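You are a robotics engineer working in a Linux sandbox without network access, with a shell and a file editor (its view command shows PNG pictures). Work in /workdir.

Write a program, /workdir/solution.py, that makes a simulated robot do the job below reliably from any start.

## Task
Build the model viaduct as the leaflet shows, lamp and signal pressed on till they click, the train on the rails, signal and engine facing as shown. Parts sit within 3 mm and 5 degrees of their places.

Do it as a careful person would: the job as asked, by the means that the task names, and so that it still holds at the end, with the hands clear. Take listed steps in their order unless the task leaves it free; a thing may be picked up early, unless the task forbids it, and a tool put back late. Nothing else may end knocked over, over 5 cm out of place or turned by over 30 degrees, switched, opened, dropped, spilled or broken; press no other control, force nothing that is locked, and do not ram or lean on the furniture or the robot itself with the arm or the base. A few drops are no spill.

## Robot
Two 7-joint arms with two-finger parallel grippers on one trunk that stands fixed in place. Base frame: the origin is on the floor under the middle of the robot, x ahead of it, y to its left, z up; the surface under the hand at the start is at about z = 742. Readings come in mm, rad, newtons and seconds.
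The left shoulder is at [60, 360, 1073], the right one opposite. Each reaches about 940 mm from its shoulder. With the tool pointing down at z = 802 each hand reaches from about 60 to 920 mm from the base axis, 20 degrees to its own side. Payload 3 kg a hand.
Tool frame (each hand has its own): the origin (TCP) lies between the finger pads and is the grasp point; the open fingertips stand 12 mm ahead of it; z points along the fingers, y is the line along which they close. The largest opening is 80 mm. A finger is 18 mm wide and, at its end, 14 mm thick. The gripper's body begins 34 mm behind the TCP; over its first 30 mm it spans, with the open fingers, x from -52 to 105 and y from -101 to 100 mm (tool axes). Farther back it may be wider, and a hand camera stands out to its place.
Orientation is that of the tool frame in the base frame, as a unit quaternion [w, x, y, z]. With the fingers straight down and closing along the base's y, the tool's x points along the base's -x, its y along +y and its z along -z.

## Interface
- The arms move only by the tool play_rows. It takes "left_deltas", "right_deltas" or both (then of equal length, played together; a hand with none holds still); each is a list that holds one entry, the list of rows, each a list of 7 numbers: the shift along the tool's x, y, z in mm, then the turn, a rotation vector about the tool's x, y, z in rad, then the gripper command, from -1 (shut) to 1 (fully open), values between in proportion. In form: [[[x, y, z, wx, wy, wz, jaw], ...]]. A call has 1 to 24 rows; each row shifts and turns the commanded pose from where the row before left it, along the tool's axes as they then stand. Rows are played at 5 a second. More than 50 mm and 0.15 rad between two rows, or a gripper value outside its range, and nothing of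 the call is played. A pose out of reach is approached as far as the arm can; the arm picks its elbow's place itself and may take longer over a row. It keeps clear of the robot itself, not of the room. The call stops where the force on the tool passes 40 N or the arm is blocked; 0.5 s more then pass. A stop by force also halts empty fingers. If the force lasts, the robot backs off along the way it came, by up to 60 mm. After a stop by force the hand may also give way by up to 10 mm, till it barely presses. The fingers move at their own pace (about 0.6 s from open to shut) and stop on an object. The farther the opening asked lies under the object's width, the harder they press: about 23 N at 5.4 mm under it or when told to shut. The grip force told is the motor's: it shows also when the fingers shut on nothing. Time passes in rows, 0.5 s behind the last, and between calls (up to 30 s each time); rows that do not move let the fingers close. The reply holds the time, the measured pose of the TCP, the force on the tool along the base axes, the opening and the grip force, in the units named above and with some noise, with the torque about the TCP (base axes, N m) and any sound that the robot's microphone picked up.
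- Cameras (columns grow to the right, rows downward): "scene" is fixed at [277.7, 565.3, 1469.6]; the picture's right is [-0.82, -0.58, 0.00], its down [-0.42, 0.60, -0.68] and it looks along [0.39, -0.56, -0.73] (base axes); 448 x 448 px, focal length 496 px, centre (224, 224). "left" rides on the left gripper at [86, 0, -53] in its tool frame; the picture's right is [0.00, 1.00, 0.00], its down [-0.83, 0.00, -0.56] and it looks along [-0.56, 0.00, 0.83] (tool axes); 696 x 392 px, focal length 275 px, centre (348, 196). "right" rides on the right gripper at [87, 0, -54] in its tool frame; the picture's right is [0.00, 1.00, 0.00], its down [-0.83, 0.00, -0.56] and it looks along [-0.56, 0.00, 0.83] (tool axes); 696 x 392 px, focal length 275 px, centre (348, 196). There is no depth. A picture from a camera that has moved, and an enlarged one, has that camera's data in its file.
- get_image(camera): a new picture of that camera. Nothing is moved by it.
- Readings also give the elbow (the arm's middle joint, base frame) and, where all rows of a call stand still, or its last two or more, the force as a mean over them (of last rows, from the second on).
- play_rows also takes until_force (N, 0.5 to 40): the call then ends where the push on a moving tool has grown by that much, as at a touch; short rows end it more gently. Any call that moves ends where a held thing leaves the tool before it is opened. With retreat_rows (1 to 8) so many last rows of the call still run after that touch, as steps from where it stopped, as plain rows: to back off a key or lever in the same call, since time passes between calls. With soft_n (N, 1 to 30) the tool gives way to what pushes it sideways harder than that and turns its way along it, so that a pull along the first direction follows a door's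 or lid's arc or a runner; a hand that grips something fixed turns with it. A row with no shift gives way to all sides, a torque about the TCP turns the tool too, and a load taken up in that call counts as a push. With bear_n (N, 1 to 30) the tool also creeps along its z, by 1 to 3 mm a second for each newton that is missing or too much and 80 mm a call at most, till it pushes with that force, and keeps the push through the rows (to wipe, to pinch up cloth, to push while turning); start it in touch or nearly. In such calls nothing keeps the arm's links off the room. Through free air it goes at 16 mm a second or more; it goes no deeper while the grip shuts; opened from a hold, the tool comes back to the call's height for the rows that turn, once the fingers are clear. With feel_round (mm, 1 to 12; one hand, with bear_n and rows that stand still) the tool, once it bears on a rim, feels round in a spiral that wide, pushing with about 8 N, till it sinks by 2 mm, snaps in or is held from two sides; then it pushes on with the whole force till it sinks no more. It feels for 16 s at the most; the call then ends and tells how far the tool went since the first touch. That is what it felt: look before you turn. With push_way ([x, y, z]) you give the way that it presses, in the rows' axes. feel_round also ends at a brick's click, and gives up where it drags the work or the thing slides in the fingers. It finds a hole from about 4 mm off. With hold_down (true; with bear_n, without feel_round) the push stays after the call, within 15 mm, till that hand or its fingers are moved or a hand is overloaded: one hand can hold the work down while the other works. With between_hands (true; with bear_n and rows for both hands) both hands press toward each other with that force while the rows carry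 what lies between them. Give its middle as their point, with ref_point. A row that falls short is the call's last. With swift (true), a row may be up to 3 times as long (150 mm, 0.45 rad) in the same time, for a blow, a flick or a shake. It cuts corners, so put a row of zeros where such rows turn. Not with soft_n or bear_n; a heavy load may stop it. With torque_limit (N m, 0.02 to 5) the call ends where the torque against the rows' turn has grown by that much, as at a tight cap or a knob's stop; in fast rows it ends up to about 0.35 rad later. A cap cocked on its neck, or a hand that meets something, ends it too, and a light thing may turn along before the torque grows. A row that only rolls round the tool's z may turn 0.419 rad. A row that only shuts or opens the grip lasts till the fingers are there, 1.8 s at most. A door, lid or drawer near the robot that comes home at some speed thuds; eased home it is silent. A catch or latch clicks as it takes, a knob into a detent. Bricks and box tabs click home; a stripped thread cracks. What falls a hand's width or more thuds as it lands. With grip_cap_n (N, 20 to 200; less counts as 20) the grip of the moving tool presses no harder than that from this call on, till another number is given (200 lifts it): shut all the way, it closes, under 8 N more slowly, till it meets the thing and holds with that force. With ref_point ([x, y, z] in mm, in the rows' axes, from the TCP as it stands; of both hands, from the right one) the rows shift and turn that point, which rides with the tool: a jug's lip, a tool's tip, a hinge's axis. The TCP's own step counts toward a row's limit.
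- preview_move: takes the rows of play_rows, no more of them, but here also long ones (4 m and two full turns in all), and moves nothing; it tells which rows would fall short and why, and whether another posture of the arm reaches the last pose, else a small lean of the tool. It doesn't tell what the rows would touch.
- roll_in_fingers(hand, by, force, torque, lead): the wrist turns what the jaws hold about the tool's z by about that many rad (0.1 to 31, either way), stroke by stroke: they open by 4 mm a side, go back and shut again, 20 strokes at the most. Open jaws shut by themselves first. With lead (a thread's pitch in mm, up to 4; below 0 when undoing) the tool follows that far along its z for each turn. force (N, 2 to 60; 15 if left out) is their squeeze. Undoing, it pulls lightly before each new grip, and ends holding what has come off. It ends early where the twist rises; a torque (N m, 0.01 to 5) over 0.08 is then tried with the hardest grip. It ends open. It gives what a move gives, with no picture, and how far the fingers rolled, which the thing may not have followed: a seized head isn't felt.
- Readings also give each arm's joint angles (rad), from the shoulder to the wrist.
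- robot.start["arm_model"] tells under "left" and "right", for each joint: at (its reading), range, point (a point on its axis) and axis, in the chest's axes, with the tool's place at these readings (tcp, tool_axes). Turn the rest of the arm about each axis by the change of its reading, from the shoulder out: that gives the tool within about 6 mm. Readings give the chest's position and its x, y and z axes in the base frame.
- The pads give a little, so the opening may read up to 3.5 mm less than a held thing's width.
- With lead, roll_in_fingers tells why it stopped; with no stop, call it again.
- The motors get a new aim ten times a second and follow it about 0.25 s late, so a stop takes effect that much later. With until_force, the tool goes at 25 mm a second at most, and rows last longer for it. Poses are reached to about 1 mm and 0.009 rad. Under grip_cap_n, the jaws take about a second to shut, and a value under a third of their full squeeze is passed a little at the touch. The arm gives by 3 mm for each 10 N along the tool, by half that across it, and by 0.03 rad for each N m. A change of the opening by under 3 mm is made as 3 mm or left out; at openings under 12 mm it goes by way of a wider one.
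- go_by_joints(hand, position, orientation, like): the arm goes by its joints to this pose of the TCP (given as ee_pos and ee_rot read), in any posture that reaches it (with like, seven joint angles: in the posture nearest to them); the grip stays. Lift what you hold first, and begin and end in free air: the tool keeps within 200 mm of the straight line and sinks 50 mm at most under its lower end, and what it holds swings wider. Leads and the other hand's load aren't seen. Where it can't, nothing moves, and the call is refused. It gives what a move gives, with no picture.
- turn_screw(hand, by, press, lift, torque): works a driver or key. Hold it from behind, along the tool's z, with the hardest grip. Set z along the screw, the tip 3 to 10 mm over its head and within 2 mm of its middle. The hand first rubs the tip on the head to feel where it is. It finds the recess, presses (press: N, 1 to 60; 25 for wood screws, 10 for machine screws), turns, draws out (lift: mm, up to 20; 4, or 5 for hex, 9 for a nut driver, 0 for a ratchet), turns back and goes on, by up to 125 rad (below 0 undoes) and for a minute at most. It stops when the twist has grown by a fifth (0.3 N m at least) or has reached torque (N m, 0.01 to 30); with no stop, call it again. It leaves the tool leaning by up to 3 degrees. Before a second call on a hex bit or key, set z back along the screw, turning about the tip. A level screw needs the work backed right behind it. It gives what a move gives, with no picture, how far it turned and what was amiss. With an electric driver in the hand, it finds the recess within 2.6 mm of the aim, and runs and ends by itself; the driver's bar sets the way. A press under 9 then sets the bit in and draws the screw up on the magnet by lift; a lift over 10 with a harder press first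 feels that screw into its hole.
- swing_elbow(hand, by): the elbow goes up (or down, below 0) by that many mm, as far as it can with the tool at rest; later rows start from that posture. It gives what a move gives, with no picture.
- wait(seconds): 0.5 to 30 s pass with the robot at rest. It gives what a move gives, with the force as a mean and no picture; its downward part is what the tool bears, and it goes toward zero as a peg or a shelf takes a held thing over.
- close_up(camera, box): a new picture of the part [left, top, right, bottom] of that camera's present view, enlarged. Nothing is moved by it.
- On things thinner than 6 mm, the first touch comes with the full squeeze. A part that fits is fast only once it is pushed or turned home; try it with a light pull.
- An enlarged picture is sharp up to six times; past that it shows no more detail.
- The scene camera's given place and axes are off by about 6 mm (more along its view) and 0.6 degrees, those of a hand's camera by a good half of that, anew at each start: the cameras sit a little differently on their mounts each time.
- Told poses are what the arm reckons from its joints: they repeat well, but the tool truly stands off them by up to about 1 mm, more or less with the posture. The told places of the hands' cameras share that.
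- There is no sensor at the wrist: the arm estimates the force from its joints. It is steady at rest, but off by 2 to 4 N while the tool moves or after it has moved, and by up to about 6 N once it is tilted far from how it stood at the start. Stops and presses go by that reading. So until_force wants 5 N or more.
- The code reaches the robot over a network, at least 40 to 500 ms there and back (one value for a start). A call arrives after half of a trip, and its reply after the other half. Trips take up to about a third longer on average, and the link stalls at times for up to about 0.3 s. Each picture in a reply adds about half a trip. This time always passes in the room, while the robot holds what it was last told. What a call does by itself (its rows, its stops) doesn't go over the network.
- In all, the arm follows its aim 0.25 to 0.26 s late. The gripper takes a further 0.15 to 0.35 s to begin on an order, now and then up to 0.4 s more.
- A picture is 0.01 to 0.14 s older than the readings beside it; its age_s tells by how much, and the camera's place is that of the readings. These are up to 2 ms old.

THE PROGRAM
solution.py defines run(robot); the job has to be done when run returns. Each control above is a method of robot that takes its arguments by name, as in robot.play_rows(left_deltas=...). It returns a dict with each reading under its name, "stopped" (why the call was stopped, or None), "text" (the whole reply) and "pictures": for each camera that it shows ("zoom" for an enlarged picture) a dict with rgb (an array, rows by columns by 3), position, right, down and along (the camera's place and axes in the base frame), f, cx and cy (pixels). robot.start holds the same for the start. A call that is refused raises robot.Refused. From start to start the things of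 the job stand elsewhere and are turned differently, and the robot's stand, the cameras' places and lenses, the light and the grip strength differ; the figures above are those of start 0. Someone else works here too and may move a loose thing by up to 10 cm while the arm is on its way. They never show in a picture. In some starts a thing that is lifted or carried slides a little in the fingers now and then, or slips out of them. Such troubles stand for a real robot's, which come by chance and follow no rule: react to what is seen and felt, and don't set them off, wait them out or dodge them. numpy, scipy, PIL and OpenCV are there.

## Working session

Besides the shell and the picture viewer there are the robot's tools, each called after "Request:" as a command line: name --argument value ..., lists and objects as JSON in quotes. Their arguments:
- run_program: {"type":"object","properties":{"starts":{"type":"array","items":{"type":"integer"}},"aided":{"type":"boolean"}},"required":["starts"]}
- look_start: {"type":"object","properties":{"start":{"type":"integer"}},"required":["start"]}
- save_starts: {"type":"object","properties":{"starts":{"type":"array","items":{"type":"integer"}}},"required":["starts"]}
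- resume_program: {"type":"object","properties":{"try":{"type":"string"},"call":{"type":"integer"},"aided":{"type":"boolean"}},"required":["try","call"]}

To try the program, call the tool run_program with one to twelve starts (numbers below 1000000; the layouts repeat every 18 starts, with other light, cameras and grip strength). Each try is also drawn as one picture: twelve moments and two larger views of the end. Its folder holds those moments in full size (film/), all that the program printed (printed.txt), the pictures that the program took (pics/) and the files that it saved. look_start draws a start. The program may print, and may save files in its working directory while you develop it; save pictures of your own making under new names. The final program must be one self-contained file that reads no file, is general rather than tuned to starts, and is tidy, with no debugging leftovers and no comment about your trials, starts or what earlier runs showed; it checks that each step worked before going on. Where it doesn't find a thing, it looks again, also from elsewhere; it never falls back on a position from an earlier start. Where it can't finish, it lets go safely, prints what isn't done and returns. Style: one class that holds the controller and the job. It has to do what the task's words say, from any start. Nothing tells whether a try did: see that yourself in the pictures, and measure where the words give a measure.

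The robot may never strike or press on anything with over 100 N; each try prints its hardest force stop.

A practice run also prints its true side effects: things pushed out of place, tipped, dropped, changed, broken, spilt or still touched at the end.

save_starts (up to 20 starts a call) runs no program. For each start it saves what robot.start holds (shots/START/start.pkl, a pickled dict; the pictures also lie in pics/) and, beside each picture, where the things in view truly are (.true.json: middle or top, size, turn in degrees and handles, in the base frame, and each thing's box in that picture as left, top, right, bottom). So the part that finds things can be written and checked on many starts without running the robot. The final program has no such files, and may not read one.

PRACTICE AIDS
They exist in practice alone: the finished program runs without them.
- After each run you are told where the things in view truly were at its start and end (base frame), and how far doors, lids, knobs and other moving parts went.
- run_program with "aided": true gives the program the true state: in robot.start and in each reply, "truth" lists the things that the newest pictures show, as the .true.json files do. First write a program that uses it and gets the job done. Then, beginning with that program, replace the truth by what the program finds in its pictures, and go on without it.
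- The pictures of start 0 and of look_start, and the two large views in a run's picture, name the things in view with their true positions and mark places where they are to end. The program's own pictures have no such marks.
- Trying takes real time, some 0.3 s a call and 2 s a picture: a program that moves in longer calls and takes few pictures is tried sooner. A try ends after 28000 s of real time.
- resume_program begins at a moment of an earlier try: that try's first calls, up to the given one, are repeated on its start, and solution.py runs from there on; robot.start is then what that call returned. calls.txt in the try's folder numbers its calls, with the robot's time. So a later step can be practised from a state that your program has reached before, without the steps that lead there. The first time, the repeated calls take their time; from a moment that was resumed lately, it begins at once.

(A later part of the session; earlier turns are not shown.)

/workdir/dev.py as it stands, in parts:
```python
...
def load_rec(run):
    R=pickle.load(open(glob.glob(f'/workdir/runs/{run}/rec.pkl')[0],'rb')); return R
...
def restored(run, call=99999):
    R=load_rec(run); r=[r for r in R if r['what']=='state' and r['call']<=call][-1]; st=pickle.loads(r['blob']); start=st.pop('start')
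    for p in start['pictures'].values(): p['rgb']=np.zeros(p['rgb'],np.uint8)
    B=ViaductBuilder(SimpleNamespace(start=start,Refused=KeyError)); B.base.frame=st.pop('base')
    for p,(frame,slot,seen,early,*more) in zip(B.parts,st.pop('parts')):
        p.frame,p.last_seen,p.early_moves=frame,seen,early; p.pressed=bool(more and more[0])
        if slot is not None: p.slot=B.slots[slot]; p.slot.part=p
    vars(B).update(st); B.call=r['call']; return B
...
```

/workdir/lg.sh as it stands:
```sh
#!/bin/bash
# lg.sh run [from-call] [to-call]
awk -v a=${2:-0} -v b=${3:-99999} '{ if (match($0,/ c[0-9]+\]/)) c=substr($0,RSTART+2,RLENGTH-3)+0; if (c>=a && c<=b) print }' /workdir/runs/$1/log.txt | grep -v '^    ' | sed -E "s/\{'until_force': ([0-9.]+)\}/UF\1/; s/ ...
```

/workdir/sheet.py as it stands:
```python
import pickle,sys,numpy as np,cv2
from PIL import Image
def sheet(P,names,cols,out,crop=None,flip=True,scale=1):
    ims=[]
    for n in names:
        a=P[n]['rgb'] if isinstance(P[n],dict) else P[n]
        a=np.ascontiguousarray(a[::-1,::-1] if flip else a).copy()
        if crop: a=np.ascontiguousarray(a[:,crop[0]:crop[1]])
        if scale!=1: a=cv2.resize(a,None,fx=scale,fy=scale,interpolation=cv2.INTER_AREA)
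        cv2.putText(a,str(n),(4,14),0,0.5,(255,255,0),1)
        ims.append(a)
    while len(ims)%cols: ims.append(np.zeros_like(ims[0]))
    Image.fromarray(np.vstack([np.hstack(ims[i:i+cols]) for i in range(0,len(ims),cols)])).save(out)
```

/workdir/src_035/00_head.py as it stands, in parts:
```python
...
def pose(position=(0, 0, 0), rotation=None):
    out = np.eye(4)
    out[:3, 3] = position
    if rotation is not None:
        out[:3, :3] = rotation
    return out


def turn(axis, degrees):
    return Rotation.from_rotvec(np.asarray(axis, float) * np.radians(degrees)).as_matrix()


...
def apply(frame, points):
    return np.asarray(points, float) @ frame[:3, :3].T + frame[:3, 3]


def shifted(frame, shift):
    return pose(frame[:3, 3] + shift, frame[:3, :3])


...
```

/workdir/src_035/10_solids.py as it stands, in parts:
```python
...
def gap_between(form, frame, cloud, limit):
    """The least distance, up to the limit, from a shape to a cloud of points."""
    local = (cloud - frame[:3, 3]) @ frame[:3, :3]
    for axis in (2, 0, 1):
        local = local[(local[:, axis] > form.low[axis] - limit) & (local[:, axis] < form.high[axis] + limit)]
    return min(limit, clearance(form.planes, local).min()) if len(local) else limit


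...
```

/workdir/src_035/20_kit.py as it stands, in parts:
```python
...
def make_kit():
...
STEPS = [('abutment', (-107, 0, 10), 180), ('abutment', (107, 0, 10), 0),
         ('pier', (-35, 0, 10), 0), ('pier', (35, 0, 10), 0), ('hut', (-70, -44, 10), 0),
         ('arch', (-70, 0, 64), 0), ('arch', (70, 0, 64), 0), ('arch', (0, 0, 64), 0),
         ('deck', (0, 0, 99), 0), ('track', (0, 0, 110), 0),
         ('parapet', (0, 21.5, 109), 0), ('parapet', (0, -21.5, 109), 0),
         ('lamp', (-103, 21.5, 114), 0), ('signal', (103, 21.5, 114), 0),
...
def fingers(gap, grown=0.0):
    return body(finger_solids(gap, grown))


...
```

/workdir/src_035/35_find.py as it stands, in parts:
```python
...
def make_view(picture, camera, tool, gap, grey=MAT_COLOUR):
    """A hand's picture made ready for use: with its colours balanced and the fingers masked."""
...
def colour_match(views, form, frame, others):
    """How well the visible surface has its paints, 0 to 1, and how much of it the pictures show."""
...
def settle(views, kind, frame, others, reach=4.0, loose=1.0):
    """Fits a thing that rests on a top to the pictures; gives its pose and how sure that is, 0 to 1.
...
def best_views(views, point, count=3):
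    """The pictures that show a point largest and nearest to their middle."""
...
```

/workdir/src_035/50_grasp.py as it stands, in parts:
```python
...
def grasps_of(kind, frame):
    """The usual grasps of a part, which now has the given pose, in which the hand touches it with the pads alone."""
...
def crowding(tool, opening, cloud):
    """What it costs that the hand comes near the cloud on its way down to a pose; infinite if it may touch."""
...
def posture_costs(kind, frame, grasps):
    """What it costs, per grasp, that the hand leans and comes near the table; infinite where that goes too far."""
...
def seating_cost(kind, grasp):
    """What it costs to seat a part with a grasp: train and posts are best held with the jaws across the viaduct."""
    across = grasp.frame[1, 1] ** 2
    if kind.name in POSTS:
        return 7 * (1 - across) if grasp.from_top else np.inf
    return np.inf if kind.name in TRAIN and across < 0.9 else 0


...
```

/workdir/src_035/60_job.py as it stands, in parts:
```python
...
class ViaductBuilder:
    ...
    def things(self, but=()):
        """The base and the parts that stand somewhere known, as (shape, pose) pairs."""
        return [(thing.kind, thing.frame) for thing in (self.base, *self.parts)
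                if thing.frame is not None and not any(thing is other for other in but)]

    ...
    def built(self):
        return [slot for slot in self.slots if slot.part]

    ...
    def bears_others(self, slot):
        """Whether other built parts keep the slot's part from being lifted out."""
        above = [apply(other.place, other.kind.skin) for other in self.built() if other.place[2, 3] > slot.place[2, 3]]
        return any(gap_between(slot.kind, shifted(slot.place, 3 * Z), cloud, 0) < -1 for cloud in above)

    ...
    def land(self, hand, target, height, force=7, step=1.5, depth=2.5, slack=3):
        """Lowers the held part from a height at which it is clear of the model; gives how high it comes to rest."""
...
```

View /workdir/v/fit.png

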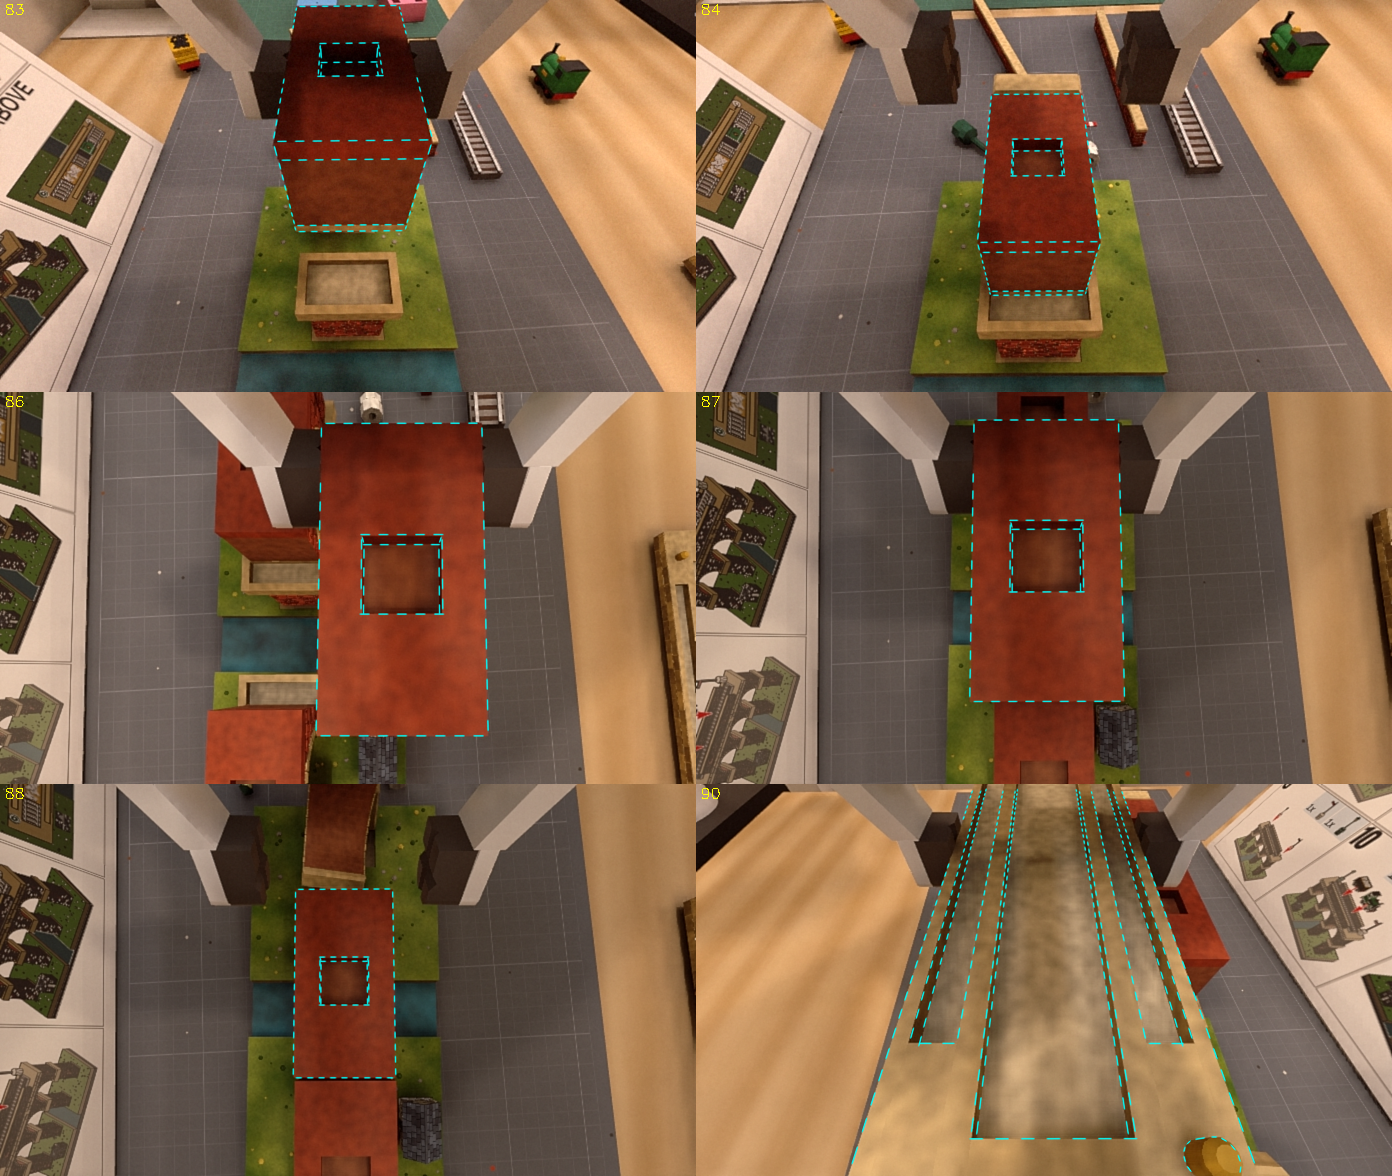

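```bash
cd /workdir && export OMP_NUM_THREADS=1 OPENBLAS_NUM_THREADS=1 && cat dev.py | head -80; cat ed.py; cat > t_shut.py <<'E'
from dev import *
kit=make_kit()
slots=[(kit[n],pose(at,turn(Z,h))) for n,at,h in STEPS]
base=pose((0,0,742))
for i,(k,pl) in enumerate(slots):
    cloud=np.vstack([apply(base,kit['base'].skin)]+[apply(base@p,kk.skin) for kk,p in slots[:i]])
    fr=base@pl
    gs=grasps_of(k,fr)
    pc=posture_costs(k,fr,gs)
    rows=[]
    for g,c in zip(gs,pc):
        if not np.isfinite(c) or not np.isfinite(seating_cost(k,g)): continue
        t=fr@g.frame
        cr=crowding(t,g.opening,np.vstack([cloud,apply(fr,k.skin)]))
        if not np.isfinite(cr): continue
        op=min(gap_between(fingers(g.opening),shifted(t,r*Z),cloud,8) for r in (0,6,12,28))
        sh=min(gap_between(fingers(round(g.width)),shifted(t,r*Z),cloud,8) for r in (0,6,12,28))
        rows.append((round(g.cost+c+cr,1),np.round(g.frame[:3,3],0).tolist(),round(np.degrees(np.arccos(-t[2,2]))),round(op,1),round(sh,1)))
    print(i,k.name,len(rows),'tight:',[r for r in sorted(rows) if r[4]<2.5][:8])
E
python t_shut.py; grep -h "PLAN arch" runs/0[23]*/log.txt | grep "to slot" | awk '{print $11,$12}' | sort | uniq -c
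```

```text
import pickle,sys,json,time,glob,os
for f in sorted(glob.glob('/workdir/'+os.environ.get('SRC','src')+'/*.py')): exec(compile(open(f).read(),f,'exec'))
from PIL import Image
from sheet import sheet
np.set_printoptions(legacy='1.25',suppress=True,precision=2,linewidth=170)
def mkview(p,fix=np.eye(4)):
    R=np.array([p['right'],p['down'],p['along']]).T; U,_,V=np.linalg.svd(R)
    return SimpleNamespace(camera=pose(p['position'],U@V)@fix,f=p['f'],centre=np.array([p['cx'],p['cy']])-.5,rgb=p['rgb'],
        image=p["rgb"],blockers=[])
def overlay(v,form,T,others=(),img=None,col=(0,255,255)):
    img=v.rgb.copy() if img is None else img
    t=trace_edges(v,form,T,list(others),1,0.3)
    if t is None: return img
    P=apply(T,form.edges.points[t.index]);H=form.edges.half[t.index]@T[:3,:3].T*0.6
    for a,b in zip(project(v,P-H)[0],project(v,P+H)[0]):
        cv2.line(img,tuple(np.rint(a*16).astype(int)),tuple(np.rint(b*16).astype(int)),col,1,cv2.LINE_AA,4)
    return img
NAMES={'scenic river base':'base','tall brick abutment':'abutment','brick pier':'pier','long brick parapet':'parapet','brick arch':'arch','viaduct deck':'deck','railway track':'track','model steam engine':'engine','model coal wagon':'wagon','model lineside hut':'hut','model lamp post':'lamp','model railway signal':'signal'}
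def things_of(tr): return tr['things'] if isinstance(tr,dict) else tr
MOUNT=pose((86,0,-53),np.array([[0,1,0],[-.8273,0,-.5617],[-.5617,0,.8273]]).T)
def realview(p,M=np.eye(4),gap=80):
    cam=told_camera(p); v=make_view(p,cam@M,cam@inverse(MOUNT),gap); v.rgb=p['rgb']; return v
def note(*a,**k): pass
note_state=note_play=note_view=note_fit=note_world=note_plan=note
def load_rec(run):
    R=pickle.load(open(glob.glob(f'/workdir/runs/{run}/rec.pkl')[0],'rb')); return R
def rec_view(R,n):
    r=[r for r in R if r['what']=='view' and r['n']==n][0]; rgb=cv2.imdecode(r['jpg'],1)
    v=make_view(dict(rgb=rgb,f=r['f'],cx=r['cx'],cy=r['cy']),r['camera'],r['tool'],r['gap']); v.rgb=rgb; v.truth=r['truth']; return v
def yawof(T): return np.degrees(np.arctan2(T[1,0],T[0,0]))
def restored(run, call=99999):
    R=load_rec(run); r=[r for r in R if r['what']=='state' and r['call']<=call][-1]; st=pickle.loads(r['blob']); start=st.pop('start')
    for p in start['pictures'].values(): p['rgb']=np.zeros(p['rgb'],np.uint8)
    B=ViaductBuilder(SimpleNamespace(start=start,Refused=KeyError)); B.base.frame=st.pop('base')
    for p,(frame,slot,seen,early,*more) in zip(B.parts,st.pop('parts')):
        p.frame,p.last_seen,p.early_moves=frame,seen,early; p.pressed=bool(more and more[0])
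        if slot is not None: p.slot=B.slots[slot]; p.slot.part=p
    vars(B).update(st); B.call=r['call']; return B
def fs(x): return f'<{x[0,3]:.1f},{x[1,3]:.1f},{x[2,3]:.1f} yaw{yawof(x):.1f} tilt{np.degrees(np.arccos(np.clip(x[2,2],-1,1))):.1f}>'
def why(B,part,n=5,maxlean=70):
    kind=part.kind; gs=grasps_of(kind,part.frame); out=[]
    clouds={'fix':B.fixtures,'own':apply(part.frame,kind.skin)}
    for i,(k,T) in enumerate(B.things([part])):
        if np.linalg.norm(T[:3,3]-part.frame[:3,3])<300: clouds[k.name+str(i)]=apply(T,k.skin)
    for g in gs:
        t=part.frame@g.frame; lean=np.degrees(np.arccos(-t[2,2]))
        if lean>maxlean or abs(t[2,1])>.2: continue
        room=[solve_arm(a,[t])[1][0] for a in B.arms.values()]
        res={n:hand_gaps(t,g.opening,c) for n,c in clouds.items()}
        out.append((min(min(r[0],r[1]-2.7) for r in res.values()),f"w{g.width} lean{lean:.0f} yaw{yawof(t):.0f} room{np.array(room)} low{height_over_table(fingers(g.opening),t):.1f} "+str({n:np.array(r) for n,r in res.items() if r[0]<.5 or r[1]<3})))
    print(kind.name,fs(part.frame),len(gs),B.mat)
    for o in sorted(out,key=lambda o:-o[0])[:n]: print('   ',o[1])
def topview(B,name='v/top.png',extra=()):
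    s=1.3; img=np.full((int(760*s),int(1000*s),3),235,np.uint8)
    px=lambda P:np.rint(np.c_[(500-P[:,1])*s,(1050-P[:,0])*s]).astype(np.int32)
    n,r,f,l=B.mat; cv2.fillConvexPoly(img,px(np.array([[n,r],[f,r],[f,l],[n,l]])),(170,170,170))
    for p in px(B.fixtures[::3]): cv2.circle(img,tuple(p),1,(0,0,255),-1)
    for k,T in [*B.things(),*extra]:
        for so in k.solids: cv2.polylines(img,[cv2.convexHull(px(apply(T,so.points)))],True,(0,0,0),1)
        cv2.putText(img,getattr(k,'name','')[:4],tuple(px(T[None,:3,3])[0]+8),0,.4,(200,0,0),1)
    Image.fromarray(img).save(name)
RUNOF={**{s:f'015_start{s}' for s in (2,3,4,5)},**{s:f'017_start{s}' for s in (0,1,7,8,10,13)},**{s:f'018_start{s}' for s in (6,9,11,12,14,15,16,17)}}
def surveyed(s):
    R=load_rec(RUNOF[s]); return restored(RUNOF[s],[r for r in R if r['what']=='state'][0]['call'])
def world(s):
    B=surveyed(s); *fr,B.fixtures,B.mat=pickle.load(open(f'/workdir/v/world{s}.pkl','rb'))
    for p,f in zip(B.parts,fr): p.frame=f
    return B
import re
def sub(f,a,b,n=1):
    s=open(f).read(); assert s.count(a)>=1,(f,a); s=s.replace(a,b) if n==0 else s.replace(a,b,n); open(f,'w').write(s)
def redef(f,name,new):
    """replace a top-level function or a method by name"""
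    s=open(f).read(); m=re.search(r'^( *)def '+name+r'\(',s,re.M); assert m,name; ind=m.group(1)
    e=re.compile(r'\n\n+(?= {0,%d}[^ \n])'%len(ind)).search(s,m.end()); end=e.start() if e else len(s)
    open(f,'w').write(s[:m.start()]+new.strip('\n')+(s[end:] if e else '\n'))
H,S,K,T,F,A,G,J=('src/'+n+'.py' for n in ('00_head','10_solids','20_kit','30_fit','35_find','40_arm','50_grasp','60_job'))
0 abutment 56 tight: []
1 abutment 56 tight: []
2 pier 17 tight: []
3 pier 14 tight: []
4 hut 6 tight: [(9.0, [0.0, -7.0, 21.0], 60, 1.1, 1.1)]
5 arch 40 tight: [(1.2, [-25.0, 0.0, 32.0], 15, 4.6, 0.1), (1.2, [-23.0, 0.0, 32.0], 15, 4.6, 1.2), (1.6, [-25.0, 0.0, 32.0], 15, 4.6, 0.1), (1.6, [-23.0, 0.0, 32.0], 15, 4.6, 1.2), (2.3, [-27.0, 0.0, 33.0], 30, 4.6, 0.1), (2.7, [-27.0, 0.0, 33.0], 30, 4.6, 0.1), (2.7, [-21.0, 0.0, 33.0], 30, 4.6, 1.2), (3.1, [-21.0, 0.0, 33.0], 30, 4.6, 1.2)]
6 arch 34 tight: [(1.2, [23.0, 0.0, 32.0], 15, 4.6, 1.2), (1.2, [25.0, 0.0, 32.0], 15, 4.6, 0.1), (1.6, [23.0, 0.0, 32.0], 15, 4.6, 1.2), (1.6, [25.0, 0.0, 32.0], 15, 4.6, 0.1), (2.3, [27.0, 0.0, 33.0], 30, 4.6, 0.1), (2.7, [21.0, 0.0, 33.0], 30, 4.6, 1.2), (2.7, [27.0, 0.0, 33.0], 30, 4.6, 0.1), (4.1, [30.0, 0.0, 33.0], 45, 4.6, 0.1)]
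7 arch 26 tight: [(1.2, [-25.0, 0.0, 32.0], 15, 4.5, 0.0), (1.2, [-23.0, 0.0, 32.0], 15, 4.5, 0.8), (1.2, [23.0, 0.0, 32.0], 15, 4.5, 0.8), (1.2, [25.0, 0.0, 32.0], 15, 4.5, 0.0), (1.6, [-25.0, 0.0, 32.0], 15, 4.5, 0.0), (1.6, [25.0, 0.0, 32.0], 15, 4.5, 0.0), (1.7, [-23.0, 0.0, 32.0], 15, 4.5, 0.8), (1.7, [23.0, 0.0, 32.0], 15, 4.5, 0.8)]
8 deck 30 tight: []
9 track 34 tight: [(2.8, [-30.0, 0.0, 17.0], 0, 0.8, 0.8), (2.8, [30.0, 0.0, 17.0], 0, 0.8, 0.8), (3.1, [-33.0, 0.0, 19.0], 15, 0.8, 0.8), (3.1, [33.0, 0.0, 19.0], 15, 0.9, 0.7), (3.2, [-45.0, 0.0, 17.0], 0, 0.8, 0.8), (3.2, [27.0, 0.0, 19.0], 15, 0.8, 0.8), (3.2, [45.0, 0.0, 17.0], 0, 0.8, 0.8), (3.4, [-27.0, 0.0, 19.0], 15, 0.7, 0.7)]
10 parapet 20 tight: [(4.2, [-3.0, 0.0, 26.0], 15, 0.7, 0.7), (4.2, [-3.0, 0.0, 26.0], 15, 0.7, 0.7), (4.2, [3.0, 0.0, 26.0], 15, 0.7, 0.7), (4.2, [3.0, 0.0, 26.0], 15, 0.7, 0.7), (4.6, [-7.0, 0.0, 27.0], 30, 1.2, 1.2), (4.6, [7.0, 0.0, 27.0], 30, 1.2, 1.2), (4.9, [-25.0, 0.0, 27.0], 30, 0.3, 0.3), (4.9, [-11.0, 0.0, 27.0], 30, 0.3, 0.3)]
11 parapet 20 tight: [(4.2, [-3.0, 0.0, 26.0], 15, 0.7, 0.7), (4.2, [-3.0, 0.0, 26.0], 15, 0.7, 0.7), (4.2, [3.0, 0.0, 26.0], 15, 0.7, 0.7), (4.2, [3.0, 0.0, 26.0], 15, 0.7, 0.7), (4.6, [-7.0, 0.0, 27.0], 30, 1.2, 1.2), (4.6, [-7.0, 0.0, 27.0], 30, 1.2, 1.2), (4.6, [7.0, 0.0, 27.0], 30, 1.2, 1.2), (4.6, [7.0, 0.0, 27.0], 30, 1.2, 1.2)]
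12 lamp 40 tight: []
13 signal 16 tight: []
14 wagon 10 tight: []
15 engine 8 tight: []
     74 0 0
     28 1 0
      1 14 15
      4 15 15
     20 2 0
      1 2 1
      5 3 0
      7 30 30
      5 4 0
      1 44 25
```

```bash
cd /workdir && cat chk.sh; for b in 028 029 030 031 032 033 034 035; do ./chk.sh $b 2>/dev/null | grep "^0" ; done > v/land.txt; python - <<'E'
import re,collections
d=collections.defaultdict(list)
for l in open('/workdir/v/land.txt'):
    run=l.split(':')[0]
    for seg in l.split('|')[1:]:
        w=seg.split(); k=w[0]; vals=[float(x) for x in w[1:] if re.match(r'-?\d',x)]
        d[k].append((run,vals))
for k,n in (('abu',2),('pie',2),('hut',1),('arc',3),('dec',1),('wag',1),('eng',1)):
    allv=[v for r,vs in d[k] for v in vs]
    print(k,len(allv),'min',min(allv),'odd:',[(r[:3]+'/'+r[9:],vs) for r,vs in d[k] if any(v>1.9 or v<-1.2 for v in vs)])
E
```

```text
#!/bin/bash
for r in runs/$1_*; do b=$(basename $r); echo -n "$b: "; W=200 ./lg.sh $b | awk '/PLAN/{k=$3} /landed/{if (k!=o) printf "| %s ", substr(k,1,3); o=k; printf "%.1f ", $3} /pressed/{printf "(%s) ", $3}'; echo; W=150 ./lg.sh $b | grep -E 'MISHAP|leant|Error|passed|closely'; done
abu 66 min -0.4 odd: [('033/59', [5.5, 6.1, 6.0, 5.6, 0.1, 0.1]), ('034/61', [0.1, 6.6, 0.5])]
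pie 68 min -0.7 odd: [('030/30', [6.2, 6.0, 6.1, 6.2, 0.1, -0.5]), ('030/47', [6.4, 6.4, 6.2, 6.4, 0.2, -0.1])]
hut 48 min -0.5 odd: [('030/30', [6.1, 5.9, 4.5, 5.8, 5.8, 5.9, 5.9, -0.1]), ('033/54', [2.0]), ('034/62', [2.2, 7.8, 1.8, 8.1, 2.2, 1.2]), ('035/62', [2.1, 7.7, 8.0, 6.5, 6.5, 1.3]), ('035/65', [4.6, -0.1])]
arc 90 min -1.9 odd: [('035/64', [-0.5, 0.0, 4.2, 5.7, -1.9]), ('035/67', [0.1, -0.0, 4.2, 0.6])]
dec 40 min -1.3 odd: [('030/30', [4.5, 4.5, -0.5]), ('032/37', [0.8, 0.5, 5.6, -0.5]), ('032/46', [-1.3]), ('033/56', [1.0, 1.2, 6.2, 1.3]), ('033/58', [-1.3]), ('034/54', [3.4, 3.2, 5.5, 5.2, 0.2])]
wag 30 min -0.8 odd: [('030/47', [2.2, 2.3, 2.4, 2.3, 0.4]), ('033/54', [2.0])]
eng 24 min -1.4 odd: [('033/58', [-1.4])]
```

```bash
cd /workdir && cat src/30_fit.py | sed -n 1,172p
```

```text
# ---------------------------------------------------------------- fitting a shape to pictures

def project(view, points):
    """Pixel (array) coordinates of the points, and their depth."""
    local = (points - view.camera[:3, 3]) @ view.camera[:3, :3]
    depth = np.maximum(local[..., 2], 1e-3)
    return local[..., :2] / depth[..., None] * view.f + view.centre, depth


def in_picture(view, pixels, margin=0):
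    size = np.array(view.image.shape[1::-1]) - 1
    return ((pixels > margin) & (pixels < size - margin)).all(-1)


def log_light(rgb):
    return np.log(rgb.astype(np.float32) + 25)


def lookup(image, pixels):
    grid = pixels.reshape(len(pixels), -1, 2).astype(np.float32)
    values = cv2.remap(image, grid, None, cv2.INTER_LINEAR, borderMode=cv2.BORDER_REPLICATE)
    return values.reshape(pixels.shape[:-1] + image.shape[2:])


def unblocked(view, points, bodies):
    """Which points the view sees past the given (shape, pose) pairs and past the hand's own parts."""
    eye = view.camera[:3, 3]
    free = np.ones(len(points), bool)
    rays = unit(points - eye)
    for form, frame in [*bodies, *view.blockers]:
        middle = apply(frame, form.centre) - eye
        near = free & (np.linalg.norm(np.cross(rays, middle), axis=1) < form.radius)
        if near.any():
            back = inverse(frame)
            free[near] = ~hidden(form.planes, apply(back, points[near]), apply(back, eye))
    return free


def trace_edges(view, form, frame, others, reach, width):
    """Looks across each visible edge piece, 'reach' mm to both sides, for colour steps 'width' mm wide.

    Gives per piece its step strength at evenly spaced offsets, and how a move of the shape shifts it.
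    """
    edges = form.edges
    points = apply(frame, edges.points)
    half = edges.half @ frame[:3, :3].T
    ray = unit(points - view.camera[:3, 3])
    facing = np.einsum('nkj,nj->nk', edges.normals, ray @ frame[:3, :3]) < 0
    weight = np.where(facing.all(1), edges.crisp, facing.any(1))
    across = np.cross(half, ray)
    weight = weight * np.minimum(np.linalg.norm(across, axis=1), 2.0)
    pixels, depth = project(view, points)
    keep = np.flatnonzero((weight > 0.1) & in_picture(view, pixels, 4) & (depth > 20))
    keep = keep[unblocked(view, points[keep], [*((member, frame @ place) for member, place in form.members), *others])]
    if len(keep) == 0:
        return None
    points, half, across, pixels = points[keep], half[keep], unit(across[keep]), pixels[keep]
    pixel_size = np.median(depth[keep]) / view.f
    step = max(0.7 * pixel_size, width / 3)
    wide = max(2, round(width / step))
    count = max(4, round(reach / step))
    offsets = np.arange(-count - wide, count + wide + 1) * step
    along = (project(view, points + half)[0] - pixels)[:, None, None]
    sideways = (project(view, points + across)[0] - pixels)[:, None, None]
    grid = pixels[:, None, None] + offsets[:, None, None] * sideways + np.linspace(-1, 1, 7)[:, None] * along
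    profile = log_light(lookup(view.image, grid)).mean(2)
    kernel = np.sin(np.linspace(-np.pi, np.pi, 2 * wide + 3))[1:-1]
    change = ndimage.correlate1d(profile, kernel / kernel.clip(0).sum(), axis=1)[:, wide:-wide]
    brighter = change.mean(2, keepdims=True)
    strength = np.sqrt(brighter[..., 0] ** 2 + 3 * ((change - brighter) ** 2).sum(2))
    lever = points - apply(frame, form.centre)
    return SimpleNamespace(strength=strength, offsets=offsets[wide:-wide], step=step, weight=weight[keep],
                           jacobian=np.hstack([across, np.cross(lever, across)]), index=keep, pixels=pixels)


def trace_all(views, form, frame, others, reach, width):
    traces = [trace_edges(view, form, frame, others, reach, width) for view in views]
    return [trace for trace in traces if trace is not None]


def nearest_steps(trace, expected, spread):
    """Per edge piece the offset of the best colour step near the expected one, and how far to trust it."""
    s = trace.strength
    peak = (s[:, 1:-1] >= s[:, :-2]) & (s[:, 1:-1] > s[:, 2:])
    bend = np.minimum(s[:, :-2] - 2 * s[:, 1:-1] + s[:, 2:], -1e-6)
    where = trace.offsets[1:-1] + trace.step * (0.5 * (s[:, :-2] - s[:, 2:]) / bend).clip(-0.5, 0.5)
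    clear = s[:, 1:-1] ** 2 / (s[:, 1:-1] ** 2 + 0.07 ** 2)
    nearness = 1 / (1 + ((where - expected[:, None]) / spread) ** 2) ** 2
    best = (peak * clear * nearness * s[:, 1:-1] ** 0.3).argmax(1)
    rows = np.arange(len(s))
    return where[rows, best], (peak * clear * nearness)[rows, best]


def slide_to_edges(views, form, frame, others, moves, reach):
    """Tries all combinations of the moves (twists at their largest) and keeps the one that suits the edges best."""
    traces = trace_all(views, form, frame, others, 1.6 * reach, max(0.6, reach / 5))
    if not traces:
        return frame
    twists = np.array(list(product(np.linspace(-1, 1, 15), repeat=len(moves)))) @ moves
    score = 0
    for trace in traces:
        clear = trace.strength / (trace.strength + 0.12)
        clear -= clear.mean(1, keepdims=True)
        column = np.rint((twists @ trace.jacobian.T - trace.offsets[0]) / trace.step).astype(int)
        score = score + clear[np.arange(len(clear)), column.clip(0, clear.shape[1] - 1)] @ trace.weight
    return twisted(frame, twists[np.argmax(score)], apply(frame, form.centre))


def share_found(form, traces, found):
    """The share of the edges that were found; those of each direction count, so that a few long lines won't do."""
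    weight = np.concatenate([trace.weight for trace in traces])
    direction = np.abs(form.edges.half[np.concatenate([trace.index for trace in traces])]).argmax(1)
    amount = np.bincount(direction, weight)
    share = (np.bincount(direction, weight * found) + 2 * np.average(found, weights=weight)) / (amount + 2)
    return np.exp(np.average(np.log(share + 0.01), weights=amount ** 0.35))


def snap_to_edges(views, form, frame, others, stiffness, prior=None, spreads=(1.0, 0.5, 0.25)):
    """Least squares fit of the pose to the edges; 'stiffness' (6 x 6) ties it to the prior pose.

    Gives the pose, the share of the edges that were found, and the information matrix of the fit.
    """
    prior = frame if prior is None else prior
    support, information = 0.0, np.zeros((6, 6))
    for spread in spreads:
        traces = trace_all(views, form, frame, others, 3 * spread, 0.6 * spread)
        if not traces:
            break
        centre = apply(frame, form.centre)
        drift = np.r_[centre - apply(prior, form.centre), rotation_between(prior, frame)]
        twist = np.zeros(6)
        for _ in range(5):
            information, pull, found = np.zeros((6, 6)), np.zeros(6), []
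            for trace in traces:
                noise = max(spread, 1.2 * trace.step)
                where, trust = nearest_steps(trace, trace.jacobian @ twist, noise)
                weighted = trace.jacobian.T * (trust * trace.weight) / (4 * noise ** 2)
                information += weighted @ trace.jacobian
                pull += weighted @ where
                found.append(np.minimum(1, 2.5 * trust))
            twist = np.linalg.solve(information + stiffness, pull - stiffness @ drift)
        frame = twisted(frame, twist, centre)
        support = share_found(form, traces, np.concatenate(found))
    return frame, support, information


def stiffness_of(shifts, degrees, axes=np.eye(3)):
    """Inverse covariance of a pose known to within the given shifts and turns along the given axes."""
    both = np.kron(np.eye(2), axes)
    return both @ np.diag(np.r_[shifts, np.radians(degrees)] ** -2.0) @ both.T


def sureness_of(support, colour, showing=1.0):
    """How sure a fit is, 0 to 1, from the share of its edges that were found, its colours, and how much of it shows."""
    return support ** 2 * colour ** 0.5 * min(1.0, 0.4 + showing)


def fit_in_hand(view, kind, frame, others, reach):
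    """Fits a part that may have slid or swung between the pads by 'reach' mm; gives its pose and how sure that is."""
    axes = view.tool[:3, :3]
    if reach:
        swing = min(reach / kind.radius, 0.3) * axes[:, 1]
        lever = apply(frame, kind.centre) - view.tool[:3, 3]
        moves = np.array([np.r_[reach * axes[:, 0], 0, 0, 0], np.r_[reach * axes[:, 2], 0, 0, 0],
                          np.r_[np.cross(swing, lever), swing]])
        frame = slide_to_edges([view], kind, frame, others, moves, reach)
    stiffness = stiffness_of((3, 1, 3) if reach else (1.5, 1, 0.4), (1, 4, 1), axes)
    if kind.name in POSTS:
        spin = np.r_[0, 0, 0, frame[:3, 2]]
        stiffness = np.linalg.inv(np.linalg.inv(stiffness) + np.radians(3) ** 2 * np.outer(spin, spin))
    frame, support, _ = snap_to_edges([view], kind, frame, others, stiffness)
    return frame, sureness_of(support, *colour_match([view], kind, frame, others))
```

```bash
cd /workdir && grep -n "^def \|^[A-Z_]* = " src/35_find.py; sed -n '/^def colour_match/,/^def /p;/^def settle(/,/^def /p;/^def best_views/,/^def /p;/^def sits_at/,/^def /p' src/35_find.py; cat debug.py
```

```text
4:PAINTS = {
20:MAT_COLOUR = np.array([4.73, 0.10, 0.04], np.float32)
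21:SHADOW_TINT = np.array([1, -0.12, -0.1], np.float32)
23:CELL = 2.0
24:MAT_SIZE = np.array([330, 760])
25:LEAFLET_WIDTH = 420
27:MARKS = {'base': ('cream', [(-70 + x, -44 + y, 10) for x in (-8, 0, 8) for y in (-4, 4)]),
29:SLEEPERS = [(x, 0, 9) for x in range(-96, 97, 6)]
32:def tones(image):
36:def packed(colours):
40:def unpacked(colours):
44:def likeness(colours, paint, shade=0.0, shadow=0.0):
53:def in_daylight(paints, upward):
58:def told_camera(picture):
63:def balanced(image, grey):
80:def make_view(picture, camera, tool, gap, grey=MAT_COLOUR):
90:def masked(view, bodies):
100:def plan_layer(views, area, z):
134:def look_from_above(kind, rest):
160:def likely_poses(layer, area, kind, rest, level, taken, count, depth):
202:def overlaps(kind, frame, bodies, depth=2.5):
214:def colour_match(views, form, frame, others):
240:def level_moves(form, reach):
244:def settle(views, kind, frame, others, reach=4.0, loose=1.0):
265:def settle_lengthwise(views, kind, frame, others, loose=1.0):
274:def best_views(views, point, count=3):
283:def right_way_round(views, kind, frame):
298:def right_way_up(views, kind, frame, others):
307:def find_mat(layer, area):
317:def find_leaflets(layer, area, mat):
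330:def find_strangers(views, known, mat):
339:def refined(views, kind, guess, known, loose):
351:def search(views, layer, area, kind, rests, known, level=TABLE_Z, count=4, loose=1.0):
363:def area_about(spot, reach):
367:def search_closely(views, kind, spot, known, hint=None):
387:def better_match(view, kind, frame, sureness, others):
404:def sight_base(view, kind, frame, reaches):
418:def calibrate(views, kind, frame, reaches):
def colour_match(views, form, frame, others):
    """How well the visible surface has its paints, 0 to 1, and how much of it the pictures show."""
    pick = slice(1200)
    points, normals = apply(frame, form.faces.points[pick]), form.faces.normals[pick] @ frame[:3, :3].T
    paints = in_daylight(form.faces.paints[pick], normals[:, 2])
    suits, showing = {}, 0.0
    for view in views:
        pixels = project(view, points)[0]
        seen = (unit(view.camera[:3, 3] - points) * normals).sum(1) > 0.25
        seen[seen] = ~hidden(form.planes, form.faces.points[pick][seen], apply(inverse(frame), view.camera[:3, 3]))
        possible = seen.sum()
        seen &= in_picture(view, pixels, 2)
        seen[seen] = unblocked(view, points[seen], others)
        showing = max(showing, seen.sum() / max(possible, 1))
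        for paint in set(paints[seen]):
            chosen = seen & (paints == paint)
            shade = 0.3 * (1 - normals[chosen, 2].clip(0))
            shadow = (1 - np.linalg.norm(points[chosen] - view.tool[:3, 3], axis=1) / 200).clip(0)
            colours = unpacked(lookup(view.colours, pixels[chosen]))
            suits.setdefault(paint, []).extend(likeness(colours, paint, shade, shadow))
    if not suits:
        return 0.0, 0.0
    means = [np.log(np.mean(values) + 0.03) for values in suits.values()]
    return np.exp(np.average(means, weights=[len(values) ** 0.5 for values in suits.values()])), showing


def level_moves(form, reach):
def settle(views, kind, frame, others, reach=4.0, loose=1.0):
    """Fits a thing that rests on a top to the pictures; gives its pose and how sure that is, 0 to 1.

    'loose' scales how far its height and lean may give, though it can't be sunk in the table.
    In being sure, each picture is allowed a small error of its own.
    """
    start = slide_to_edges(views, kind, frame, others, level_moves(kind, reach), reach)
    lean = loose * (1.5 if kind.radius < 70 else 0.6)
    stiffness = stiffness_of((reach, reach, 0.7 * loose), (lean, lean, 1.25 * reach))
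    frame, support, _ = snap_to_edges(views, kind, start, others, stiffness, spreads=(1.5, 0.8, 0.4))
    possible = np.exp(-(min(0, height_over_table(kind, frame) + 3.5) / 4) ** 2)
    if len(views) < 2:
        return frame, possible * sureness_of(support, *colour_match(views, kind, frame, others))
    verdicts, leeway = [], stiffness_of((1, 1, 0.5), (0.5, 0.5, 1))
    for view in views:
        own, support, _ = snap_to_edges([view], kind, frame, others, leeway, spreads=(0.8, 0.4))
        verdicts.append((support, *colour_match([view], kind, own, others)))
    supports, colours, showing = np.array(verdicts).T
    return frame, possible * np.average(sureness_of(supports, colours, showing.max()), weights=showing ** 2 + 1e-6)


def settle_lengthwise(views, kind, frame, others, loose=1.0):
def best_views(views, point, count=3):
    """The pictures that show a point largest and nearest to their middle."""
    def worth(view):
        pixel, depth = project(view, point)
        edge = min(*pixel, *(np.array(view.image.shape[1::-1]) - pixel))
        return min(edge * depth / view.f, 40) * view.f / depth
    return sorted((view for view in views if worth(view) > 0), key=worth, reverse=True)[:count]


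def right_way_round(views, kind, frame):
# ---- dev only
import pickle, time, traceback, resource
_SELF = [None]
_LOG = open('log.txt', 'w', buffering=1); _REC = []; _T0 = time.time(); _N = [0, 0]
np.set_printoptions(legacy='1.25', suppress=True, precision=1, linewidth=200)
def _f(x):
    if isinstance(x, np.ndarray) and x.shape == (4, 4):
        return f'<{x[0,3]:.1f},{x[1,3]:.1f},{x[2,3]:.1f} yaw{np.degrees(np.arctan2(x[1,0],x[0,0])):.1f} tilt{np.degrees(np.arccos(np.clip(x[2,2],-1,1))):.1f}>'
    if isinstance(x, (float, np.floating)): return f'{x:.2f}'
    return str(x)
def note(*a): print(f'[{time.time()-_T0:.0f}s c{_N[1]}]', *map(_f, a), file=_LOG)
def note_play(self, hand, rows, options):
    r = self.reading; t = self.tool(hand); extra = [l for l in r['text'].split('\n') if l.strip() and 'joints allow' not in l and not l.startswith(('left_', 'right_', 'time', 'chest', 'truth')) and 'stops so far' not in l]
    note(' play', hand[0], len(rows), options or '', f"t={r['time']:.0f}", t[:3, 3], 'err', t[:3, 3] - self.aim[hand][:3, 3], angle_between(t, self.aim[hand]), 'F', r[hand + '_force'], 'gap', self.gap(hand), 'el', int(r[hand + '_elbow'][2]), (r['stopped'] or '')[:70], ' | '.join(l for l in extra if l not in (r['stopped'] or ''))[:300])
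def note_view(self, hand, view, picture, gap):
    view.number = _N[0]; _N[0] += 1; _SELF[0] = self
    _REC.append(dict(what='view', n=view.number, call=_N[1], hand=hand, jpg=cv2.imencode('.png', picture['rgb'])[1], f=view.f, cx=picture['cx'], cy=picture['cy'], camera=view.camera, raw=np.allclose(self.mount_error[hand], np.eye(4)), tool=view.tool, gap=gap, truth=_TRUTH[0]))
def note_fit(what, view, form, frame, sure, prior):
    name = getattr(form, 'name', 'asm'); d = apply(frame, form.centre) - apply(prior, form.centre)
    note(what, f'v{view.number}', name, float(sure), frame, 'd', d, np.degrees(rotation_between(prior, frame)))
    _REC.append(dict(what=what, n=view.number, name=name, members=[(m.name, p) for m, p in form.members], frame=frame, prior=prior, sure=sure, blockers=[(b.name, p) for b, p in view.blockers[1:]]))
def note_world(self):
    note('world', self.mat, [p.kind.name for p in self.parts if p.frame is None])
    _REC.append(dict(what='world', mat=self.mat, fixtures=self.fixtures, base=self.base.frame, parts=[(p.kind.name, p.frame) for p in self.parts]))
def note_plan(p):
    t = p.part.frame @ p.grasp.frame; e = p.end @ p.grasp.frame
    lean = lambda t: round(float(np.degrees(np.arccos(np.clip(-t[2, 2], -1, 1)))))
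    note('PLAN', p.part.kind.name, p.hand, 'cost', p.cost, 'w', p.grasp.width, 'lean', lean(t), lean(e), 'from', p.part.frame, 'to', 'slot' if p.twin is not None else p.end)
def note_state(self):
    start = {k: v for k, v in self.robot.start.items() if k not in ('pictures', 'truth')}
    start['pictures'] = {c: {**p, 'rgb': p['rgb'].shape} for c, p in self.robot.start['pictures'].items()}
    st = {k: getattr(self, k) for k in ('aim', 'opening', 'grey', 'mount', 'mount_error', 'parked', 'mat', 'fixtures')}
    st.update(start=start, base=self.base.frame, parts=[(p.frame, p.slot and p.slot.number, p.last_seen, p.early_moves, p.pressed) for p in self.parts], reading={k: v for k, v in self.reading.items() if k not in ('pictures', 'truth')})
    _REC.append(dict(what='state', call=_N[1], blob=pickle.dumps(st))); note('state', resource.getrusage(resource.RUSAGE_SELF).ru_maxrss // 1024)
def _restore(robot):
    import base64, zlib
    st = pickle.loads(zlib.decompress(base64.b64decode(_STATE[1]))); _N[1] = _STATE[0]
    robot.start = st.pop('start')
    for p in robot.start['pictures'].values(): p['rgb'] = np.zeros(p['rgb'], np.uint8)
    self = ViaductBuilder(robot); self.base.frame = st.pop('base')
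    for p, (frame, slot, seen, early, *more) in zip(self.parts, st.pop('parts')):
        p.frame, p.last_seen, p.early_moves = frame, seen, early; p.pressed = bool(more and more[0])
        if slot is not None: p.slot = self.slots[slot]; p.slot.part = p
    vars(self).update(st); self.survey = lambda: None
    self.run()
_STATE = None
_TRUTH = [None]
class _Robot:
    def __init__(s, r): s._r = r; s.start = r.start; s.Refused = r.Refused
    def __getattr__(s, name):
        def call(**k):
            _N[1] += 1; out = getattr(s._r, name)(**k); _TRUTH[0] = out.get('truth'); return out
        return call
_run = run
def run(robot):
    try: (_restore if _STATE else _run)(_Robot(robot))
    except Exception:
        note(traceback.format_exc()); print('CRASH', traceback.format_exc()[-300:])
    finally:
        for r in _REC:
            if r.get('raw'): r['camera'] = r['camera'] @ _SELF[0].mount_error[r['hand']]
        note('rss', resource.getrusage(resource.RUSAGE_SELF).ru_maxrss // 1024, 'cpu', time.process_time())
        pickle.dump(_REC, open('rec.pkl', 'wb'))
```

```bash
cd /workdir && export OMP_NUM_THREADS=1 OPENBLAS_NUM_THREADS=1 && cat > t_bear.py <<'E'
from dev import *
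for run in sys.argv[1:]:
    R=load_rec(run)
    used={r['n'] for r in R if r['what'] in('load','loose')}
    states=[r['call'] for r in R if r['what']=='state']
    out=[]
    for a,b in zip(states,states[1:]+[99999]):
        vs=[r for r in R if r['what']=='view' and a<r['call']<=b and r['n'] not in used]
        if len(vs)<3: continue
        B=restored(run,a)
        if not B.slots[5].part: continue
        views=[]
        for r in vs[:12]:
            rgb=cv2.imdecode(r['jpg'],1)
            views.append(make_view(dict(rgb=rgb,f=r['f'],cx=r['cx'],cy=r['cy']),r['camera'],r['tool'],r['gap'],B.grey[r['hand']]))
        groups=[views[:2],views[2:]] if len(views)==4 else [views]
        for g in groups:
          line_=[]
          for s in B.built():
            if B.bears_others(s):
                p=s.part; near=best_views(g,apply(p.frame,p.kind.centre))
                col,sh=colour_match(near,p.kind,p.frame,B.things([p]))
                if sh>0.2:
                    fr,su=settle(near,p.kind,p.frame,B.things([p]),3,loose=3)
                    line_.append(f'{s.number}{p.kind.name[:3]} sh{sh:.2f} c{col:.2f} s{su:.2f}')
          print(run[4:],f'c{a}',len(g),' | '.join(line_),flush=True)
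E
(python t_bear.py 035_start67 035_start62 035_start63 > v/b1.txt 2>&1 &  python t_bear.py 035_start65 035_start66 035_start68 033_start56 033_start57 033_start58 > v/b2.txt 2>&1; wait); cat v/b1.txt v/b2.txt | cut -c1-230
```

```text
start67 c458 12 0abu sh0.66 c0.61 s0.45 | 1abu sh0.68 c0.38 s0.11 | 2pie sh0.61 c0.68 s0.62 | 3pie sh0.65 c0.53 s0.54 | 5arc sh0.61 c0.66 s0.29 | 6arc sh0.54 c0.18 s0.06 | 7arc sh0.50 c0.54 s0.34 | 8dec sh0.57 c0.90 s0.90
start67 c632 3 1abu sh0.76 c0.20 s0.12 | 2pie sh0.57 c0.56 s0.63 | 3pie sh0.56 c0.50 s0.57 | 8dec sh0.21 c0.88 s0.52
start67 c647 7 1abu sh0.58 c0.27 s0.14 | 2pie sh0.60 c0.47 s0.60 | 3pie sh0.62 c0.50 s0.59
start67 c674 7 1abu sh0.65 c0.31 s0.08 | 2pie sh0.57 c0.67 s0.67 | 3pie sh0.42 c0.58 s0.63 | 8dec sh0.27 c0.88 s0.60
start67 c697 7 1abu sh0.79 c0.26 s0.09 | 2pie sh0.35 c0.53 s0.45 | 3pie sh0.62 c0.64 s0.65 | 8dec sh0.26 c0.89 s0.55
start67 c723 7 1abu sh0.79 c0.27 s0.10 | 2pie sh0.46 c0.59 s0.52 | 3pie sh0.60 c0.57 s0.64 | 8dec sh0.25 c0.90 s0.56
start67 c747 7 0abu sh0.39 c0.59 s0.53 | 1abu sh0.65 c0.22 s0.10 | 2pie sh0.50 c0.64 s0.66 | 3pie sh0.49 c0.74 s0.68 | 8dec sh0.32 c0.81 s0.62
start67 c772 7 0abu sh0.44 c0.53 s0.45 | 1abu sh0.46 c0.29 s0.07 | 2pie sh0.47 c0.62 s0.67 | 3pie sh0.52 c0.64 s0.58 | 8dec sh0.25 c0.85 s0.56
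start62 c307 3 
start62 c365 3 0abu sh0.43 c0.50 s0.54 | 1abu sh0.80 c0.67 s0.69 | 2pie sh0.64 c0.48 s0.58 | 3pie sh0.63 c0.48 s0.60 | 8dec sh0.29 c0.71 s0.58
start62 c472 2 8dec sh0.23 c0.79 s0.49
start62 c472 2 8dec sh0.22 c0.84 s0.57
start62 c494 2 8dec sh0.22 c0.75 s0.48
start62 c494 2 8dec sh0.23 c0.78 s0.57
start62 c507 3 1abu sh0.60 c0.59 s0.62 | 2pie sh0.42 c0.52 s0.55 | 3pie sh0.59 c0.40 s0.46
start62 c548 2 9tra sh0.49 c0.65 s0.59
start62 c548 2 9tra sh0.50 c0.64 s0.65
start63 c411 2 8dec sh0.22 c0.88 s0.57
start63 c411 2 8dec sh0.23 c0.73 s0.46
start63 c461 2 9tra sh0.49 c0.62 s0.57
start63 c461 2 9tra sh0.47 c0.65 s0.47
start65 c269 3 1abu sh0.80 c0.80 s0.60
start65 c313 3 0abu sh0.44 c0.58 s0.55 | 1abu sh0.74 c0.77 s0.62 | 2pie sh0.62 c0.56 s0.56 | 3pie sh0.60 c0.58 s0.57 | 8dec sh0.37 c0.92 s0.61
start65 c330 3 1abu sh0.83 c0.85 s0.59 | 3pie sh0.45 c0.56 s0.35
start65 c492 2 8dec sh0.21 c0.86 s0.58
start65 c492 2 
start65 c545 7 0abu sh0.56 c0.60 s0.61 | 1abu sh0.59 c0.75 s0.67 | 2pie sh0.50 c0.64 s0.48 | 3pie sh0.61 c0.59 s0.43 | 8dec sh0.23 c0.66 s0.52 | 9tra sh0.55 c0.72 s0.65
start65 c585 7 1abu sh0.74 c0.71 s0.52 | 3pie sh0.56 c0.35 s0.33
start65 c637 2 9tra sh0.50 c0.72 s0.63
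start65 c637 2 9tra sh0.44 c0.67 s0.51
start66 c443 2 8dec sh0.22 c0.74 s0.38
start66 c443 2 8dec sh0.23 c0.73 s0.44
start66 c489 2 9tra sh0.48 c0.54 s0.57
start66 c489 2 8dec sh0.20 c0.84 s0.52 | 9tra sh0.47 c0.61 s0.54
start68 c256 6 0abu sh0.93 c0.79 s0.52 | 2pie sh0.61 c0.65 s0.52 | 3pie sh0.78 c0.80 s0.68
start68 c493 2 0abu sh0.23 c0.52 s0.26 | 2pie sh0.28 c0.50 s0.20 | 8dec sh0.25 c0.89 s0.59
start68 c493 2 8dec sh0.23 c0.83 s0.57
start68 c538 2 0abu sh0.24 c0.44 s0.15 | 2pie sh0.30 c0.55 s0.22 | 8dec sh0.22 c0.96 s0.57 | 9tra sh0.47 c0.61 s0.48
start68 c538 2 9tra sh0.48 c0.61 s0.58
start56 c401 2 8dec sh0.22 c0.86 s0.47
start56 c401 2 8dec sh0.23 c0.90 s0.56
start56 c447 2 9tra sh0.48 c0.64 s0.57
start56 c447 2 9tra sh0.46 c0.68 s0.62
start57 c164 3 0abu sh0.63 c0.62 s0.67
start57 c388 2 8dec sh0.23 c0.93 s0.61
start57 c388 2 
start57 c434 2 8dec sh0.22 c0.89 s0.55 | 9tra sh0.47 c0.72 s0.63
start57 c434 2 9tra sh0.53 c0.60 s0.70
start58 c417 2 
start58 c417 2 
start58 c457 7 0abu sh0.52 c0.66 s0.62 | 1abu sh0.43 c0.61 s0.49 | 2pie sh0.54 c0.54 s0.56 | 3pie sh0.52 c0.38 s0.46 | 8dec sh0.25 c0.76 s0.56 | 9tra sh0.64 c0.57 s0.66
start58 c491 2 9tra sh0.57 c0.58 s0.54
start58 c491 2 9tra sh0.48 c0.60 s0.53
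```

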